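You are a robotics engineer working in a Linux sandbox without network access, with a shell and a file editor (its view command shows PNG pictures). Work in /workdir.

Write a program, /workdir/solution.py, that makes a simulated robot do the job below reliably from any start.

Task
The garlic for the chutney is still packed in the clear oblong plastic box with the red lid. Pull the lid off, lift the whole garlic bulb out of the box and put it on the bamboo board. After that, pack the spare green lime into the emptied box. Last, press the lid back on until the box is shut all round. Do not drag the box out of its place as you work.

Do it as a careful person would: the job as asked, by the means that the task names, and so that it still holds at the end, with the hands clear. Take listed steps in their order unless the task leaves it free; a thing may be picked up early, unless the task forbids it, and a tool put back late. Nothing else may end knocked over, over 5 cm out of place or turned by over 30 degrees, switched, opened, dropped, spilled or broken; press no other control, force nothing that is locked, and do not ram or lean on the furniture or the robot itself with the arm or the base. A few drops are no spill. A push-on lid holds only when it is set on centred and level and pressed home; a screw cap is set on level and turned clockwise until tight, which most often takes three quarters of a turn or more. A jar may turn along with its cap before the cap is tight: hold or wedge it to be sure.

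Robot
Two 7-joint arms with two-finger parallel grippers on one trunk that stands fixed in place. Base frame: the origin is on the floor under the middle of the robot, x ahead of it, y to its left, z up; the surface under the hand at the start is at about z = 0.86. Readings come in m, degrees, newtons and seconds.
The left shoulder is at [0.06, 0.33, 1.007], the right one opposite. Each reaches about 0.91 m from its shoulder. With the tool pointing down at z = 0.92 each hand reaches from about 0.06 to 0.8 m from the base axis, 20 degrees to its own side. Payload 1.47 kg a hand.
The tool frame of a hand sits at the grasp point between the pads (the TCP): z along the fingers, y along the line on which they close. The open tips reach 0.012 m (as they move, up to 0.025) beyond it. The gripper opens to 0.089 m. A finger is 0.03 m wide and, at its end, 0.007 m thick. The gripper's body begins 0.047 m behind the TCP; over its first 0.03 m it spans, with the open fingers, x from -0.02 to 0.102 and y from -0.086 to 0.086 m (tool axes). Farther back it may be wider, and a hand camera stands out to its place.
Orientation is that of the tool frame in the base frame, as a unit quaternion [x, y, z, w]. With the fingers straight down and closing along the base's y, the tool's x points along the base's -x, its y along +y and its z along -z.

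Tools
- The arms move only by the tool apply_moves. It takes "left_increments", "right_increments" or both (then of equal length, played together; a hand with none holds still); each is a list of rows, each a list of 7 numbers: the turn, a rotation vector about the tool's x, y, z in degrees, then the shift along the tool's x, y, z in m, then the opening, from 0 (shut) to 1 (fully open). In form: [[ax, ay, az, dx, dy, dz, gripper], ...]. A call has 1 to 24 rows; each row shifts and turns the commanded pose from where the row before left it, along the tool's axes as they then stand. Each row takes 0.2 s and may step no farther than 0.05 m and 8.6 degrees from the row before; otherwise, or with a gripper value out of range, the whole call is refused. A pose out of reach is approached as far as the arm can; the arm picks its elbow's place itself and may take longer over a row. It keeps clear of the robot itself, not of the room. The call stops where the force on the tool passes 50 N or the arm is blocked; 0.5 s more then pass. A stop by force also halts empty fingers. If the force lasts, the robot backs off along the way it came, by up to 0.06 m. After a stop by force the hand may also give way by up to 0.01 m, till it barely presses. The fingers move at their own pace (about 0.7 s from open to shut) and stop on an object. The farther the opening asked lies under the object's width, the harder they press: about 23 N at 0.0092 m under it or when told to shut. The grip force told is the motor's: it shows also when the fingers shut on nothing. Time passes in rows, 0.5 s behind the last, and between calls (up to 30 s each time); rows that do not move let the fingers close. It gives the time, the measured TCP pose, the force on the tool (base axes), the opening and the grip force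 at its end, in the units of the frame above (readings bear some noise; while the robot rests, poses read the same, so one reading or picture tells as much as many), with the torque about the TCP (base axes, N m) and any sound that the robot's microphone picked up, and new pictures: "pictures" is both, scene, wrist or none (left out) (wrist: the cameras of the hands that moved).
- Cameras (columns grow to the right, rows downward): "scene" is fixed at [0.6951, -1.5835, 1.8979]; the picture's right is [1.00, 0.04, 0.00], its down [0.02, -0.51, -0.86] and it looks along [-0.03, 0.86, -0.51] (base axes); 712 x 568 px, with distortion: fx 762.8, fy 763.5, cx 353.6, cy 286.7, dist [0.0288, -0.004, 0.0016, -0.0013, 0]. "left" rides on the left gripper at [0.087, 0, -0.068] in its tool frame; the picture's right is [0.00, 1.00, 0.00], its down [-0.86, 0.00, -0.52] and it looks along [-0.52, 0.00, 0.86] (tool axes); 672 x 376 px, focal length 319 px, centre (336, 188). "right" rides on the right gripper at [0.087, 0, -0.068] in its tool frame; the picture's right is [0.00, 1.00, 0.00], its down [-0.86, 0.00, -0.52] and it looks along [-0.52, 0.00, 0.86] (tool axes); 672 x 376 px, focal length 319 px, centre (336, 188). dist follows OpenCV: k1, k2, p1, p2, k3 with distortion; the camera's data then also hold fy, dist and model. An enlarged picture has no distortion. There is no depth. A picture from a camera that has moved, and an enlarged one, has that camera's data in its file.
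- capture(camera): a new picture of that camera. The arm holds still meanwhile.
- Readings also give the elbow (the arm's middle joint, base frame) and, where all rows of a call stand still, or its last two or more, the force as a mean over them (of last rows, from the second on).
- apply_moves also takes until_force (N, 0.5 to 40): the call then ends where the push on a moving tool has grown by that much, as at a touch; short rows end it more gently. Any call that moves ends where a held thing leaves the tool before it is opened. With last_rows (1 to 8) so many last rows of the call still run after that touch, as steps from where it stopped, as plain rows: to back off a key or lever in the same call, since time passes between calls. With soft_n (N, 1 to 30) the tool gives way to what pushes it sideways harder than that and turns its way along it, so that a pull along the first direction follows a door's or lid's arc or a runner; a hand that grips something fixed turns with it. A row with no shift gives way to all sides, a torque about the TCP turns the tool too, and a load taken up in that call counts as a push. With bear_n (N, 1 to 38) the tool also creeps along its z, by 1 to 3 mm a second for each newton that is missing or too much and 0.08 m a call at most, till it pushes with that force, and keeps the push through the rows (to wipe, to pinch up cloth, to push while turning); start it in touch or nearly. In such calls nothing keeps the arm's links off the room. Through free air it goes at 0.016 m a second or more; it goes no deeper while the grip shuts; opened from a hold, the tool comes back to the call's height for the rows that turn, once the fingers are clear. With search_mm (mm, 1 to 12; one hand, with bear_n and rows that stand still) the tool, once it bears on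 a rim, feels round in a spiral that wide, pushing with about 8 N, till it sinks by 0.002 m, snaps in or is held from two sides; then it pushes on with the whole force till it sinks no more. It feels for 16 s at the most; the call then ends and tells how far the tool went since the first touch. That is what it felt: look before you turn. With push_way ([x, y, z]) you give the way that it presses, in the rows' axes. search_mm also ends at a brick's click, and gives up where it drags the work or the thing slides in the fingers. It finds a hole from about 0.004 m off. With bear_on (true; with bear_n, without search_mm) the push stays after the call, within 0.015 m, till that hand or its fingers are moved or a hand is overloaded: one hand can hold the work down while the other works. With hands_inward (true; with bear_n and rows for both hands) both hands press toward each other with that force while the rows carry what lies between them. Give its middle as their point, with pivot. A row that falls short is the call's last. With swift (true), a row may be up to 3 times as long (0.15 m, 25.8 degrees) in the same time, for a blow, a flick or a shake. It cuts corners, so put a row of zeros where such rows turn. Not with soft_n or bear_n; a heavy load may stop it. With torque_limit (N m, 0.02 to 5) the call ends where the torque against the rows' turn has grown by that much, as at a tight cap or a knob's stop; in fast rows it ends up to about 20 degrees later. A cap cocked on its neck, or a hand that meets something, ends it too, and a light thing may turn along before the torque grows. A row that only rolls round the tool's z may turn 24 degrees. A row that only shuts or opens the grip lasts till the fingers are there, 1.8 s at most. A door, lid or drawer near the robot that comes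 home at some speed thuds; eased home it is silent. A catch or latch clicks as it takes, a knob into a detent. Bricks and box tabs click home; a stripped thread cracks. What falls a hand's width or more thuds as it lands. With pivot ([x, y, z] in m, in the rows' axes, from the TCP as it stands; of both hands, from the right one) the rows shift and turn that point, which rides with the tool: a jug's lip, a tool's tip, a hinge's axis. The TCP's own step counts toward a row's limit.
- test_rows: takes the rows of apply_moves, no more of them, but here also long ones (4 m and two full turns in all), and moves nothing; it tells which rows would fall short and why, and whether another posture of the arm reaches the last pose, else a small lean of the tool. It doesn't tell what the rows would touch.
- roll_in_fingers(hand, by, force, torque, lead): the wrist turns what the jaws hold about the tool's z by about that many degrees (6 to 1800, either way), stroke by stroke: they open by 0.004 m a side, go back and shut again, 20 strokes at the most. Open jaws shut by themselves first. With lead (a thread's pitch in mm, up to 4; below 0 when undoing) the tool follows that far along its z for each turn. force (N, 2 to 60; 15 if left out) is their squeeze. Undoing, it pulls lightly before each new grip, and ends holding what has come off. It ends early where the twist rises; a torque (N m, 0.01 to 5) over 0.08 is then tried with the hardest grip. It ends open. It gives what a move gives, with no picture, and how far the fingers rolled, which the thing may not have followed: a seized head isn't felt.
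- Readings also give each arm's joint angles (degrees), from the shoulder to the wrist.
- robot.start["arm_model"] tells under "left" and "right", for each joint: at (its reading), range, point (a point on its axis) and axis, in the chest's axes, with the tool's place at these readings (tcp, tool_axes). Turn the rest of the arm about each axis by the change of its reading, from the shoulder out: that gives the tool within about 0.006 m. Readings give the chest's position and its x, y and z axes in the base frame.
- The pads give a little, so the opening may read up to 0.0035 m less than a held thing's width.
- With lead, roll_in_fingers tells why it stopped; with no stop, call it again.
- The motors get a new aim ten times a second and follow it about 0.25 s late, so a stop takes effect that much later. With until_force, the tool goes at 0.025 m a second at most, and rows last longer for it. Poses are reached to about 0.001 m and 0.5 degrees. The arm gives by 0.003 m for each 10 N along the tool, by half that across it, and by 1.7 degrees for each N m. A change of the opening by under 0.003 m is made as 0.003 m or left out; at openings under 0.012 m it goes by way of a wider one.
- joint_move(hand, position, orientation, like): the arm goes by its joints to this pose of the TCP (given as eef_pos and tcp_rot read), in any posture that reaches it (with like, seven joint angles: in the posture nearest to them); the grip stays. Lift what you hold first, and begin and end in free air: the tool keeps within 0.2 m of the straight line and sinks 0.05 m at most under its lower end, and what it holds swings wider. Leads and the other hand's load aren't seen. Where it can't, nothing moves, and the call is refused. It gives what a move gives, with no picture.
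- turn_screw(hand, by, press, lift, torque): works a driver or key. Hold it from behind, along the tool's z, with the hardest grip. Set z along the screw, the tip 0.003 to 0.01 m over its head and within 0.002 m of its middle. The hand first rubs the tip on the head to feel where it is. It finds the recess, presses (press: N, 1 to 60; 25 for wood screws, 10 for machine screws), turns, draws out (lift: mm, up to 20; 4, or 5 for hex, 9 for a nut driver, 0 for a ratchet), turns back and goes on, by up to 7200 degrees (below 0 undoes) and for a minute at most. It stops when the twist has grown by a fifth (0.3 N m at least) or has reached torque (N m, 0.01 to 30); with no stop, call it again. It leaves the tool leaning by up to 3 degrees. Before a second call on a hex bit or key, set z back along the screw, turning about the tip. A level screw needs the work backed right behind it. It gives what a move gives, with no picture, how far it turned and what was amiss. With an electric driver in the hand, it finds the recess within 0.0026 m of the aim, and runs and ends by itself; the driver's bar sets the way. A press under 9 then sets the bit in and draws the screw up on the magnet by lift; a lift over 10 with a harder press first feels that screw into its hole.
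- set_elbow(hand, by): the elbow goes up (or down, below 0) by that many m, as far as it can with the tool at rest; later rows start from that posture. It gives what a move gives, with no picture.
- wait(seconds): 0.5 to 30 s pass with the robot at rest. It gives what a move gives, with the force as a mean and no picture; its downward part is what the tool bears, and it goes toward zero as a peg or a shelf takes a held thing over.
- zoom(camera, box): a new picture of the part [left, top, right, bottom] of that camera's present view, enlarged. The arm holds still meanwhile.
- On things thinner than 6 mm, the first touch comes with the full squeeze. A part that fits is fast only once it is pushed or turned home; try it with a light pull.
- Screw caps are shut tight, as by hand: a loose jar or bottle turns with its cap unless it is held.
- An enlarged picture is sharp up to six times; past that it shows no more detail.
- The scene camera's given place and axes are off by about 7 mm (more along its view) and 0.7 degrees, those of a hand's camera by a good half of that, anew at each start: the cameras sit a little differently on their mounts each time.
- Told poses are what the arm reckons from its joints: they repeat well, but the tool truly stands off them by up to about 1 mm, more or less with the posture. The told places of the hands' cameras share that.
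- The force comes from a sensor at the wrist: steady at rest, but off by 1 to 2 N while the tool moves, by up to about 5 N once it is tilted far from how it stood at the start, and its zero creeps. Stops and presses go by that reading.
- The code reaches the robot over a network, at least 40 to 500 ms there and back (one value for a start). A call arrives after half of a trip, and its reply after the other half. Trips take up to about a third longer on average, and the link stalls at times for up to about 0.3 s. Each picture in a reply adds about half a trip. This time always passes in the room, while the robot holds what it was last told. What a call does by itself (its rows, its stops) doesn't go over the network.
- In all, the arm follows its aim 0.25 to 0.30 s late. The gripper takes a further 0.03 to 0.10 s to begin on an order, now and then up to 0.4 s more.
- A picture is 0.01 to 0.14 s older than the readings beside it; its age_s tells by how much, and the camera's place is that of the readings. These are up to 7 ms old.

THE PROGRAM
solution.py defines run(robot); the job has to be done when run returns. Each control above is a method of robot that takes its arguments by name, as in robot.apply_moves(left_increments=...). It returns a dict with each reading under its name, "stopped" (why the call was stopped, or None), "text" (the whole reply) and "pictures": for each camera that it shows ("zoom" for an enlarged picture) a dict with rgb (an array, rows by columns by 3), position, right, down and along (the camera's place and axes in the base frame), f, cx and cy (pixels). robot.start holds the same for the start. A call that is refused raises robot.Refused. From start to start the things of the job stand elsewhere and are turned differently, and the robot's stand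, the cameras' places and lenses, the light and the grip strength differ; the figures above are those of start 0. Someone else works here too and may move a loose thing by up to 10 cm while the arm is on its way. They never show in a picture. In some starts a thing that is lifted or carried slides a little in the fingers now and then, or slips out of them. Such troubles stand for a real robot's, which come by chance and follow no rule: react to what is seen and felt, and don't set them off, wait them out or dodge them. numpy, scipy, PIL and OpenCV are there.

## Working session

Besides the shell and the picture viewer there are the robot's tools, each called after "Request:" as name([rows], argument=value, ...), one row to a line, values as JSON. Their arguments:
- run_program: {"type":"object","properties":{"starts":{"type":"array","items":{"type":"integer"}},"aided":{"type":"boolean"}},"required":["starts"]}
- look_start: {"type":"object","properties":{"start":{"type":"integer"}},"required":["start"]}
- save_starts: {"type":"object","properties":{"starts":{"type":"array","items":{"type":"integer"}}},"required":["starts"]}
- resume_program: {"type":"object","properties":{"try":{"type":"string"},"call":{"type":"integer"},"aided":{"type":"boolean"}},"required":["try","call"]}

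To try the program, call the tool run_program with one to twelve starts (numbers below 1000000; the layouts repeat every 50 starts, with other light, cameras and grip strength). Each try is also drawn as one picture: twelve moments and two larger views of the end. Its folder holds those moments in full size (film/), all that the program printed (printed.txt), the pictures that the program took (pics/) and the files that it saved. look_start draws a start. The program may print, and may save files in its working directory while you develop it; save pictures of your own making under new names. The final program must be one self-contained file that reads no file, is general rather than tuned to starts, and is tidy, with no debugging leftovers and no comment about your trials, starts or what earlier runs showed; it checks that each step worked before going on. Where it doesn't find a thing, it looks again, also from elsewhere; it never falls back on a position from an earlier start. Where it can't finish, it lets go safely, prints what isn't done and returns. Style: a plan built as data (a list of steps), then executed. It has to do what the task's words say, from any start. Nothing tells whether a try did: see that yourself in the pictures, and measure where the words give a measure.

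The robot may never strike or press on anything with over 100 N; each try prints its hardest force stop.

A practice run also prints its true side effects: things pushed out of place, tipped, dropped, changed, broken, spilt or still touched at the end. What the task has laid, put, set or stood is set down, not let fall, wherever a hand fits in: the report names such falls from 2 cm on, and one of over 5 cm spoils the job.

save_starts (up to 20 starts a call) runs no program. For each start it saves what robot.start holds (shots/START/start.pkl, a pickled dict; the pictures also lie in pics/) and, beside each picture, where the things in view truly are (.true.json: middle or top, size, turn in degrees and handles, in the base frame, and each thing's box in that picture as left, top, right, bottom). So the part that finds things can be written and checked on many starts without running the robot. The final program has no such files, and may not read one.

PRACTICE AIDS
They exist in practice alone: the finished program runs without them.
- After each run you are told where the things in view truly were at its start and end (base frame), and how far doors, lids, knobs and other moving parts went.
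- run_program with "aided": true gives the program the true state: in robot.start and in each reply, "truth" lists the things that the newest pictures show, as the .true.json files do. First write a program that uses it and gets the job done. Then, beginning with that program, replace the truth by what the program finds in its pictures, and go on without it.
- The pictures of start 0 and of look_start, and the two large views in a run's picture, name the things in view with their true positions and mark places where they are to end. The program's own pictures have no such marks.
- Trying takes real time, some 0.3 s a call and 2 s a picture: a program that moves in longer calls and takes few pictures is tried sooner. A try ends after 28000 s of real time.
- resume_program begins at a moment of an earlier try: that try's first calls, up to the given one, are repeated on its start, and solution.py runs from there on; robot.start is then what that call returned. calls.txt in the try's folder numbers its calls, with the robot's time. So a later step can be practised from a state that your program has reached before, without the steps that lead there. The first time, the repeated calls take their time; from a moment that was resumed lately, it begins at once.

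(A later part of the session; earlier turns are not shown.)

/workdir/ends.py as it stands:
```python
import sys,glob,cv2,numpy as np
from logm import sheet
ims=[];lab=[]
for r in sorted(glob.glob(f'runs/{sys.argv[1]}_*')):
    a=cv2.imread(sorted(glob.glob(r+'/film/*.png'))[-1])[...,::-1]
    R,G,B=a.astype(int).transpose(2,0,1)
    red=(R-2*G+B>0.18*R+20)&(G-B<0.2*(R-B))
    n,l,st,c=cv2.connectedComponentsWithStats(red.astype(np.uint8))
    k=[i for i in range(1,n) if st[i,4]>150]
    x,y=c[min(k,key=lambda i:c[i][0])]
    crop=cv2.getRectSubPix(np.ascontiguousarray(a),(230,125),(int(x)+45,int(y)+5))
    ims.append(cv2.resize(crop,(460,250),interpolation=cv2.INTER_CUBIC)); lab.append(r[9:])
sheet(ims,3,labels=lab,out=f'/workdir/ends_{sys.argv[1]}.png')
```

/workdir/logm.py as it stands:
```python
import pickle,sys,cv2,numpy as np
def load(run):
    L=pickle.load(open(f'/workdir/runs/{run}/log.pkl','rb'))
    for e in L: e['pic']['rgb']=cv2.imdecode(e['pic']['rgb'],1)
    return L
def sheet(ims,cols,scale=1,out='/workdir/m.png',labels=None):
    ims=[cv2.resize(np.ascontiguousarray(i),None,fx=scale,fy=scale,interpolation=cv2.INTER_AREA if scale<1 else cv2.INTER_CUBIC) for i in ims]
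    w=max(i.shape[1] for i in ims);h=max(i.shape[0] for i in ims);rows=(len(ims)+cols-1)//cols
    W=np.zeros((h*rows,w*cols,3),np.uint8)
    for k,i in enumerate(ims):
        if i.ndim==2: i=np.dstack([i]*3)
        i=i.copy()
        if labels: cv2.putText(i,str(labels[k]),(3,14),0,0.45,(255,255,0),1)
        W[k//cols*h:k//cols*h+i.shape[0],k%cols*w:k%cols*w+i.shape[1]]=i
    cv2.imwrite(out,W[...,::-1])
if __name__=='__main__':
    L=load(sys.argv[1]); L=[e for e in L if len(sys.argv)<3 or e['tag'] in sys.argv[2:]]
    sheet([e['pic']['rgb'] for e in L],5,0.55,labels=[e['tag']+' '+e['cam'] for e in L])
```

View /workdir/ends_027.png

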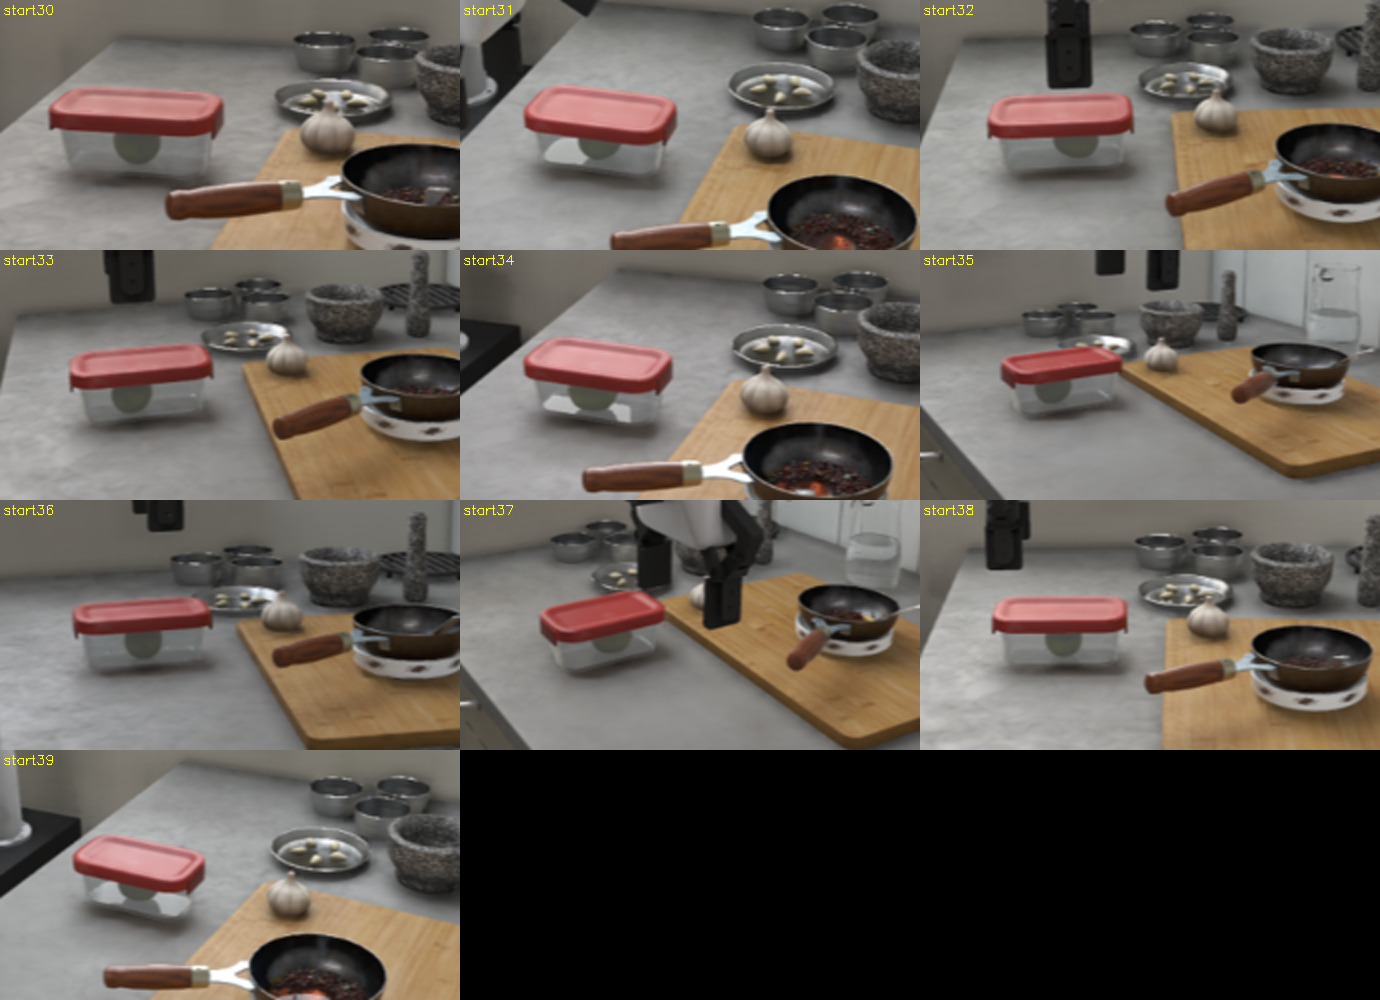

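Request:
run_program(starts=[40,41,42,43,44,45,46,47,48,49])

```text
start 40: the program ran to its end; ended at 271 s after 155 calls; force stops 0; side effects: none; picture: runs/028_start40/film.png
truly, at the start (base frame, m): food box middle [0.53, 0.03, 0.89], turned 0.0 degrees; garlic bulb middle [0.529, 0.029, 0.89], turned -90.0 degrees; bamboo board middle [0.813, -0.115, 0.869], turned -94.0 degrees; lime middle [0.565, 0.152, 0.884]; food box top [0.53, 0.03, 0.864], turned 0.0 degrees; lid middle [0.53, 0.03, 0.919], turned 0.0 degrees
truly, at the end (base frame, m): food box middle [0.529, 0.026, 0.89], turned -1.0 degrees; garlic bulb middle [0.724, 0.059, 0.904], turned 158.0 degrees; bamboo board middle [0.813, -0.115, 0.869], turned -94.0 degrees; lime middle [0.53, 0.026, 0.888]; food box top [0.529, 0.026, 0.864], turned -1.0 degrees; garlic clove middle [0.682, 0.242, 0.87], turned -142.0 degrees; garlic clove middle [0.688, 0.279, 0.87], turned 126.0 degrees; small steel plate middle [0.71, 0.255, 0.868], turned -90.0 degrees; garlic clove middle [0.714, 0.223, 0.87], turned -90.0 degrees; garlic clove middle [0.725, 0.28, 0.87], turned 94.0 degrees; small steel bowl middle [0.68, 0.435, 0.88], turned -90.0 degrees; garlic clove middle [0.74, 0.249, 0.87], turned 2.0 degrees; lid middle [0.529, 0.026, 0.919], turned 0.0 degrees; small steel bowl middle [0.77, 0.38, 0.88], turned -90.0 degrees; small steel bowl middle [0.78, 0.48, 0.88], turned -90.0 degrees; turmeric cup middle [0.742, -0.511, 0.882], turned -90.0 degrees
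Done: find the box
Not yet done: pull the lid off (the load slipped out of the right hand)
Done: pull the lid off
Done: put the garlic on the board
Done: pack the lime into the box
Done: set the lid on the box
Done: press the lid home

start 41: the program ran to its end; ended at 283 s after 167 calls; force stops 0; side effects: none; picture: runs/028_start41/film.png
truly, at the start (base frame, m): food box middle [0.53, 0.03, 0.89], turned 0.0 degrees; garlic bulb middle [0.529, 0.029, 0.89], turned -90.0 degrees; bamboo board middle [0.813, -0.115, 0.869], turned -94.0 degrees; lime middle [0.477, 0.475, 0.884]; food box top [0.53, 0.03, 0.864], turned 0.0 degrees; lid middle [0.53, 0.03, 0.919], turned 0.0 degrees
truly, at the end (base frame, m): food box middle [0.531, 0.03, 0.89], turned -1.0 degrees; garlic bulb middle [0.724, 0.059, 0.904], turned 157.0 degrees; bamboo board middle [0.813, -0.115, 0.869], turned -94.0 degrees; lime middle [0.543, 0.022, 0.888]; food box top [0.531, 0.03, 0.864], turned -1.0 degrees; garlic clove middle [0.682, 0.242, 0.87], turned -142.0 degrees; garlic clove middle [0.688, 0.279, 0.87], turned 126.0 degrees; small steel plate middle [0.71, 0.255, 0.868], turned -90.0 degrees; garlic clove middle [0.714, 0.223, 0.87], turned -90.0 degrees; garlic clove middle [0.725, 0.28, 0.87], turned 94.0 degrees; small steel bowl middle [0.68, 0.435, 0.88], turned -90.0 degrees; lid middle [0.531, 0.03, 0.919], turned -1.0 degrees; garlic clove middle [0.74, 0.249, 0.87], turned 2.0 degrees; small steel bowl middle [0.77, 0.38, 0.88], turned -90.0 degrees; small steel bowl middle [0.78, 0.48, 0.88], turned -90.0 degrees; rock salt cup middle [0.703, -0.565, 0.882], turned -90.0 degrees
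Done: find the box
Done: pull the lid off
Done: put the garlic on the board
Done: pack the lime into the box
Not yet done: set the lid on the box (the load slipped out of the right hand)
Not yet done: set the lid on the box (the right hand shut to 0.000 m)
While letting go: the load slipped out of the right hand
Done: set the lid on the box
Done: press the lid home

start 42: the program ran to its end; ended at 233 s after 130 calls; force stops 0; side effects: none; picture: runs/028_start42/film.png
truly, at the start (base frame, m): food box middle [0.58, 0.03, 0.89], turned 0.0 degrees; garlic bulb middle [0.579, 0.029, 0.89], turned -90.0 degrees; bamboo board middle [0.863, -0.115, 0.869], turned -94.0 degrees; lime middle [0.543, 0.255, 0.884]; food box top [0.58, 0.03, 0.864], turned 0.0 degrees; lid middle [0.58, 0.03, 0.919], turned 0.0 degrees
truly, at the end (base frame, m): food box middle [0.582, 0.026, 0.89], turned -1.0 degrees; garlic bulb middle [0.777, 0.048, 0.904], turned 159.0 degrees; bamboo board middle [0.863, -0.115, 0.869], turned -94.0 degrees; lime middle [0.584, 0.026, 0.888]; food box top [0.582, 0.026, 0.864], turned -1.0 degrees; garlic clove middle [0.732, 0.242, 0.87], turned -142.0 degrees; garlic clove middle [0.738, 0.278, 0.87], turned 126.0 degrees; lid middle [0.582, 0.026, 0.919], turned -1.0 degrees; small steel plate middle [0.76, 0.255, 0.868], turned -90.0 degrees; small steel bowl middle [0.73, 0.435, 0.88], turned -90.0 degrees; garlic clove middle [0.764, 0.223, 0.87], turned -90.0 degrees; garlic clove middle [0.775, 0.28, 0.87], turned 94.0 degrees; garlic clove middle [0.79, 0.249, 0.87], turned 2.0 degrees; small steel bowl middle [0.82, 0.38, 0.88], turned -90.0 degrees; small steel bowl middle [0.83, 0.48, 0.88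], turned -90.0 degrees; rock salt cup middle [0.753, -0.565, 0.882], turned -90.0 degrees
truly, parts that move: top left counter drawer slides from 0 (shut) to 705 (open) mm: 0 at the start, 0 to 0 on the way, 0 at the end
Done: find the box
Done: pull the lid off
Done: put the garlic on the board
Done: pack the lime into the box
Done: set the lid on the box
Done: press the lid home

start 43: the program ran to its end; ended at 229 s after 130 calls; force stops 0; side effects: none; picture: runs/028_start43/film.png
truly, at the start (base frame, m): food box middle [0.58, -0.02, 0.89], turned 0.0 degrees; garlic bulb middle [0.579, -0.021, 0.89], turned -90.0 degrees; bamboo board middle [0.863, -0.165, 0.869], turned -94.0 degrees; lime middle [0.598, 0.169, 0.884]; food box top [0.58, -0.02, 0.864], turned 0.0 degrees; lid middle [0.58, -0.02, 0.919], turned 0.0 degrees
truly, at the end (base frame, m): food box middle [0.581, -0.023, 0.89], turned -1.0 degrees; garlic bulb middle [0.781, 0.007, 0.904], turned 156.0 degrees; bamboo board middle [0.863, -0.165, 0.869], turned -94.0 degrees; lime middle [0.582, -0.025, 0.888]; food box top [0.581, -0.023, 0.864], turned -1.0 degrees; small steel bowl middle [0.73, 0.385, 0.88], turned -90.0 degrees; garlic clove middle [0.732, 0.192, 0.87], turned -142.0 degrees; small steel plate middle [0.76, 0.205, 0.868], turned -90.0 degrees; garlic clove middle [0.764, 0.173, 0.87], turned -90.0 degrees; garlic clove middle [0.79, 0.199, 0.87], turned 2.0 degrees; lid middle [0.581, -0.023, 0.919], turned -1.0 degrees; small steel bowl middle [0.82, 0.33, 0.88], turned -90.0 degrees; small steel bowl middle [0.83, 0.43, 0.88], turned -90.0 degrees; top left counter drawer middle [0.753, 0.189, 0.741], slid to 0.0 (shut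 0.0, open 0.705)
truly, parts that move: top left counter drawer slides from 0 (shut) to 705 (open) mm: 0 at the start, 0 to 0 on the way, 0 at the end
Done: find the box
Done: pull the lid off
Done: put the garlic on the board
Done: pack the lime into the box
Done: set the lid on the box
Done: press the lid home

start 44: the program ran to its end; ended at 235 s after 130 calls; force stops 0; side effects: none; picture: runs/028_start44/film.png
truly, at the start (base frame, m): food box middle [0.53, -0.02, 0.89], turned 0.0 degrees; garlic bulb middle [0.529, -0.021, 0.89], turned -90.0 degrees; bamboo board middle [0.813, -0.165, 0.869], turned -94.0 degrees; lime middle [0.436, 0.271, 0.884]; lid middle [0.53, -0.02, 0.919], turned 0.0 degrees
truly, at the end (base frame, m): food box middle [0.529, -0.022, 0.89], turned 0.0 degrees; garlic bulb middle [0.726, 0.007, 0.904], turned 149.0 degrees; bamboo board middle [0.813, -0.165, 0.869], turned -94.0 degrees; lime middle [0.534, -0.031, 0.888]; food box top [0.529, -0.022, 0.864], turned 0.0 degrees; small steel bowl middle [0.68, 0.385, 0.88], turned -90.0 degrees; garlic clove middle [0.688, 0.229, 0.87], turned 126.0 degrees; garlic clove middle [0.682, 0.192, 0.87], turned -142.0 degrees; garlic clove middle [0.725, 0.231, 0.87], turned 94.0 degrees; small steel plate middle [0.71, 0.205, 0.868], turned -90.0 degrees; garlic clove middle [0.714, 0.173, 0.87], turned -90.0 degrees; garlic clove middle [0.74, 0.199, 0.87], turned 2.0 degrees; small steel bowl middle [0.77, 0.33, 0.88], turned -90.0 degrees; lid middle [0.529, -0.022, 0.919], turned 0.0 degrees; small steel bowl middle [0.78, 0.43, 0.88], turned -90.0 degrees; stone mortar middle [0.87, 0.2, 0.896], turned -90.0 degrees
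truly, parts that move: top left counter drawer slides from 0 (shut) to 705 (open) mm: 0 at the start, 0 to 0 on the way, 0 at the end
Done: find the box
Done: pull the lid off
Done: put the garlic on the board
Done: pack the lime into the box
Done: set the lid on the box
Done: press the lid home

start 45: the program ran to its end; ended at 239 s after 130 calls; force stops 0; side effects: none; picture: runs/028_start45/film.png
truly, at the start (base frame, m): food box middle [0.43, 0.08, 0.89], turned 0.0 degrees; garlic bulb middle [0.43, 0.079, 0.89], turned -90.0 degrees; bamboo board middle [0.713, -0.065, 0.869], turned -94.0 degrees; lime middle [0.416, 0.522, 0.884]; food box top [0.43, 0.08, 0.864], turned 0.0 degrees; lid middle [0.43, 0.08, 0.919], turned 0.0 degrees; tempering pan middle [0.662, -0.119, 0.917], turned -90.0 degrees; steel spoon middle [0.727, -0.15, 0.93], turned -84.0 degrees
truly, at the end (base frame, m): food box middle [0.431, 0.077, 0.89], turned -1.0 degrees; garlic bulb middle [0.624, 0.11, 0.904], turned 160.0 degrees; bamboo board middle [0.713, -0.065, 0.869], turned -94.0 degrees; lime middle [0.429, 0.067, 0.888]; food box top [0.431, 0.077, 0.864], turned -1.0 degrees; garlic clove middle [0.582, 0.292, 0.87], turned -142.0 degrees; garlic clove middle [0.588, 0.329, 0.87], turned 126.0 degrees; garlic clove middle [0.614, 0.273, 0.87], turned -90.0 degrees; small steel plate middle [0.61, 0.305, 0.868], turned -90.0 degrees; garlic clove middle [0.625, 0.331, 0.87], turned 94.0 degrees; garlic clove middle [0.64, 0.299, 0.87], turned 2.0 degrees; lid middle [0.431, 0.077, 0.919], turned -1.0 degrees; small steel bowl middle [0.67, 0.43, 0.88], turned -90.0 degrees; small steel bowl middle [0.58, 0.485, 0.88], turned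 -90.0 degrees; turmeric cup middle [0.642, -0.461, 0.882], turned -90.0 degrees; stone mortar middle [0.77, 0.3, 0.896], turned -90.0 degrees
Done: find the box
Done: pull the lid off
Done: put the garlic on the board
Done: pack the lime into the box
Done: set the lid on the box
Done: press the lid home

start 46: the program ran to its end; ended at 259 s after 146 calls; force stops 0; side effects: none; picture: runs/028_start46/film.png
truly, at the start (base frame, m): food box middle [0.53, -0.02, 0.89], turned 0.0 degrees; garlic bulb middle [0.529, -0.021, 0.89], turned -90.0 degrees; bamboo board middle [0.813, -0.165, 0.869], turned -94.0 degrees; lime middle [0.452, 0.322, 0.884]; food box top [0.53, -0.02, 0.864], turned 0.0 degrees; lid middle [0.53, -0.02, 0.919], turned 0.0 degrees; garlic clove middle [0.682, 0.192, 0.87], turned -142.0 degrees
truly, at the end (base frame, m): food box middle [0.53, -0.023, 0.89], turned -1.0 degrees; garlic bulb middle [0.727, 0.01, 0.904], turned 153.0 degrees; bamboo board middle [0.813, -0.165, 0.869], turned -94.0 degrees; lime middle [0.533, -0.024, 0.888]; food box top [0.53, -0.023, 0.864], turned -1.0 degrees; garlic clove middle [0.688, 0.229, 0.87], turned 126.0 degrees; small steel bowl middle [0.68, 0.385, 0.88], turned -90.0 degrees; garlic clove middle [0.682, 0.192, 0.87], turned -142.0 degrees; garlic clove middle [0.725, 0.231, 0.87], turned 94.0 degrees; small steel plate middle [0.71, 0.205, 0.868], turned -90.0 degrees; garlic clove middle [0.714, 0.173, 0.87], turned -90.0 degrees; garlic clove middle [0.74, 0.199, 0.87], turned 2.0 degrees; small steel bowl middle [0.77, 0.33, 0.88], turned -90.0 degrees; lid middle [0.53, -0.023, 0.919], turned -1.0 degrees; small steel bowl middle [0.78, 0.43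, 0.88], turned -90.0 degrees; stone mortar middle [0.87, 0.2, 0.896], turned -90.0 degrees
Done: find the box
Done: pull the lid off
Done: put the garlic on the board
Done: pack the lime into the box
Not yet done: set the lid on the box (the load slipped out of the right hand)
Done: set the lid on the box
Done: press the lid home

start 47: the program ran to its end; ended at 261 s after 130 calls; force stops 0; side effects: none; picture: runs/028_start47/film.png
truly, at the start (base frame, m): food box middle [0.43, -0.02, 0.89], turned 0.0 degrees; garlic bulb middle [0.429, -0.021, 0.89], turned -90.0 degrees; bamboo board middle [0.713, -0.165, 0.869], turned -94.0 degrees; lime middle [0.333, 0.188, 0.884]; food box top [0.43, -0.02, 0.864], turned 0.0 degrees; lid middle [0.43, -0.02, 0.919], turned 0.0 degrees; garlic clove middle [0.582, 0.192, 0.87], turned -142.0 degrees; garlic clove middle [0.588, 0.229, 0.87], turned 126.0 degrees; garlic clove middle [0.614, 0.173, 0.87], turned -90.0 degrees; small steel plate middle [0.61, 0.205, 0.868], turned -90.0 degrees; tempering pan middle [0.662, -0.219, 0.917], turned -90.0 degrees; garlic clove middle [0.625, 0.231, 0.87], turned 94.0 degrees; garlic clove middle [0.64, 0.199, 0.87], turned 2.0 degrees
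truly, at the end (base frame, m): food box middle [0.432, -0.024, 0.89], turned -1.0 degrees; garlic bulb middle [0.621, 0.012, 0.904], turned 151.0 degrees; bamboo board middle [0.713, -0.165, 0.869], turned -94.0 degrees; lime middle [0.432, -0.026, 0.888]; food box top [0.432, -0.024, 0.864], turned -1.0 degrees; garlic clove middle [0.588, 0.229, 0.87], turned 126.0 degrees; small steel bowl middle [0.58, 0.385, 0.88], turned -90.0 degrees; garlic clove middle [0.582, 0.192, 0.87], turned -142.0 degrees; small steel plate middle [0.61, 0.205, 0.868], turned -90.0 degrees; small steel bowl middle [0.67, 0.33, 0.88], turned -90.0 degrees; stone mortar middle [0.77, 0.2, 0.896], turned -90.0 degrees; tempering pan middle [0.662, -0.219, 0.917], turned -90.0 degrees; steel spoon middle [0.727, -0.25, 0.93], turned -84.0 degrees; turmeric cup middle [0.642, -0.561, 0.882], turned -90.0 degrees; rock salt cup middle [0.603, -0.615, 0.882], turned -90.0 degrees; lid middle [0.432, -0.024, 0.919], turned -1.0 degrees
Done: find the box
Done: pull the lid off
Done: put the garlic on the board
Done: pack the lime into the box
Done: set the lid on the box
Done: press the lid home

start 48: the program ran to its end; ended at 299 s after 142 calls; force stops 0; side effects: none; picture: runs/028_start48/film.png
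truly, at the start (base frame, m): food box middle [0.53, -0.02, 0.89], turned 0.0 degrees; garlic bulb middle [0.529, -0.021, 0.89], turned -90.0 degrees; bamboo board middle [0.813, -0.165, 0.869], turned -94.0 degrees; lime middle [0.435, 0.079, 0.884]; food box top [0.53, -0.02, 0.864], turned 0.0 degrees; lid middle [0.53, -0.02, 0.919], turned 0.0 degrees; garlic clove middle [0.682, 0.192, 0.87], turned -142.0 degrees; garlic clove middle [0.688, 0.229, 0.87], turned 126.0 degrees; garlic clove middle [0.714, 0.173, 0.87], turned -90.0 degrees
truly, at the end (base frame, m): food box middle [0.531, -0.024, 0.89], turned -1.0 degrees; garlic bulb middle [0.73, 0.007, 0.904], turned 155.0 degrees; bamboo board middle [0.813, -0.165, 0.869], turned -94.0 degrees; lime middle [0.53, -0.023, 0.888]; food box top [0.531, -0.024, 0.864], turned -1.0 degrees; small steel bowl middle [0.68, 0.385, 0.88], turned -90.0 degrees; garlic clove middle [0.688, 0.229, 0.87], turned 126.0 degrees; garlic clove middle [0.682, 0.192, 0.87], turned -142.0 degrees; garlic clove middle [0.725, 0.231, 0.87], turned 94.0 degrees; small steel plate middle [0.71, 0.205, 0.868], turned -90.0 degrees; garlic clove middle [0.714, 0.173, 0.87], turned -90.0 degrees; garlic clove middle [0.74, 0.199, 0.87], turned 2.0 degrees; small steel bowl middle [0.77, 0.33, 0.88], turned -90.0 degrees; lid middle [0.531, -0.024, 0.919], turned -1.0 degrees; small steel bowl middle [0.78, 0.43, 0.88], turned -90.0 degrees; stone mortar middle [0.87, 0.2, 0.896], turned -90.0 degrees
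Done: find the box
Done: pull the lid off
Done: put the garlic on the board
Done: pack the lime into the box
Done: set the lid on the box
Done: press the lid home

start 49: the program ran to its end; ended at 229 s after 130 calls; force stops 0; side effects: none; picture: runs/028_start49/film.png
truly, at the start (base frame, m): food box middle [0.48, -0.02, 0.89], turned 0.0 degrees; garlic bulb middle [0.479, -0.021, 0.89], turned -90.0 degrees; bamboo board middle [0.763, -0.165, 0.869], turned -94.0 degrees; lime middle [0.461, 0.11, 0.884]; food box top [0.48, -0.02, 0.864], turned 0.0 degrees; lid middle [0.48, -0.02, 0.919], turned 0.0 degrees; garlic clove middle [0.632, 0.192, 0.87], turned -142.0 degrees; garlic clove middle [0.638, 0.229, 0.87], turned 126.0 degrees; garlic clove middle [0.664, 0.173, 0.87], turned -90.0 degrees; small steel plate middle [0.66, 0.205, 0.868], turned -90.0 degrees; garlic clove middle [0.675, 0.231, 0.87], turned 94.0 degrees; garlic clove middle [0.69, 0.199, 0.87], turned 2.0 degrees
truly, at the end (base frame, m): food box middle [0.482, -0.024, 0.89], turned -1.0 degrees; garlic bulb middle [0.674, 0.01, 0.904], turned 152.0 degrees; bamboo board middle [0.763, -0.165, 0.869], turned -94.0 degrees; lime middle [0.482, -0.025, 0.888]; food box top [0.482, -0.024, 0.864], turned -1.0 degrees; garlic clove middle [0.638, 0.229, 0.87], turned 126.0 degrees; small steel bowl middle [0.63, 0.385, 0.88], turned -90.0 degrees; garlic clove middle [0.632, 0.192, 0.87], turned -142.0 degrees; garlic clove middle [0.675, 0.231, 0.87], turned 94.0 degrees; small steel plate middle [0.66, 0.205, 0.868], turned -90.0 degrees; garlic clove middle [0.664, 0.173, 0.87], turned -90.0 degrees; garlic clove middle [0.69, 0.199, 0.87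], turned 2.0 degrees; small steel bowl middle [0.72, 0.33, 0.88], turned -90.0 degrees; small steel bowl middle [0.73, 0.43, 0.88], turned -90.0 degrees; lid middle [0.482, -0.024, 0.919], turned -1.0 degrees; stone mortar middle [0.82, 0.2, 0.896], turned -90.0 degrees
Done: find the box
Done: pull the lid off
Done: put the garlic on the board
Done: pack the lime into the box
Done: set the lid on the box
Done: press the lid home
```

```bash
cd /workdir && python ends.py 028 && sed -n 102,135p runs/028_start41/calls.txt | tr '\n' ';'; ls runs/028_start41/pics | grep png | tail -22 | tr '\n' ' '; python - <<'EOF'
import glob,cv2
from logm import sheet
f=sorted(glob.glob('/workdir/runs/028_start41/pics/*.png'))[-16:-4]
sheet([cv2.imread(x)[...,::-1] for x in f],4,0.5,labels=[x.split('/')[-1] for x in f])
EOF
```

```text
102 188.0 s capture;103 190.0 s apply_moves;104 190.1 s capture;105 191.5 s apply_moves;106 192.4 s apply_moves;107 193.8 s apply_moves;108 195.4 s apply_moves;109 197.2 s joint_move;110 200.2 s apply_moves;111 200.3 s capture;112 201.8 s apply_moves;113 201.9 s capture;114 204.4 s apply_moves;115 204.5 s capture;116 208.0 s apply_moves;117 208.1 s capture;118 209.3 s apply_moves;119 211.0 s apply_moves;120 211.8 s apply_moves;121 213.7 s apply_moves;122 214.5 s apply_moves;123 215.4 s apply_moves;124 216.8 s apply_moves;125 218.4 s apply_moves;126 219.2 s apply_moves;127 221.2 s joint_move;128 224.1 s apply_moves;129 224.2 s capture;130 227.7 s apply_moves;131 227.8 s capture;132 232.0 s apply_moves;133 232.1 s capture;134 233.3 s apply_moves;135 234.8 s apply_moves;105_left.png 112_left.png 116_right.png 118_right.png 121_right.png 127_right.png 130_right.png 138_right.png 140_right.png 142_right.png 144_right.png 158_right.png 160_right.png 162_right.png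 169_right.png 171_right.png 173_right.png 187_right.png 189_right.png 191_right.png 197_right.png 199_right.png 
```

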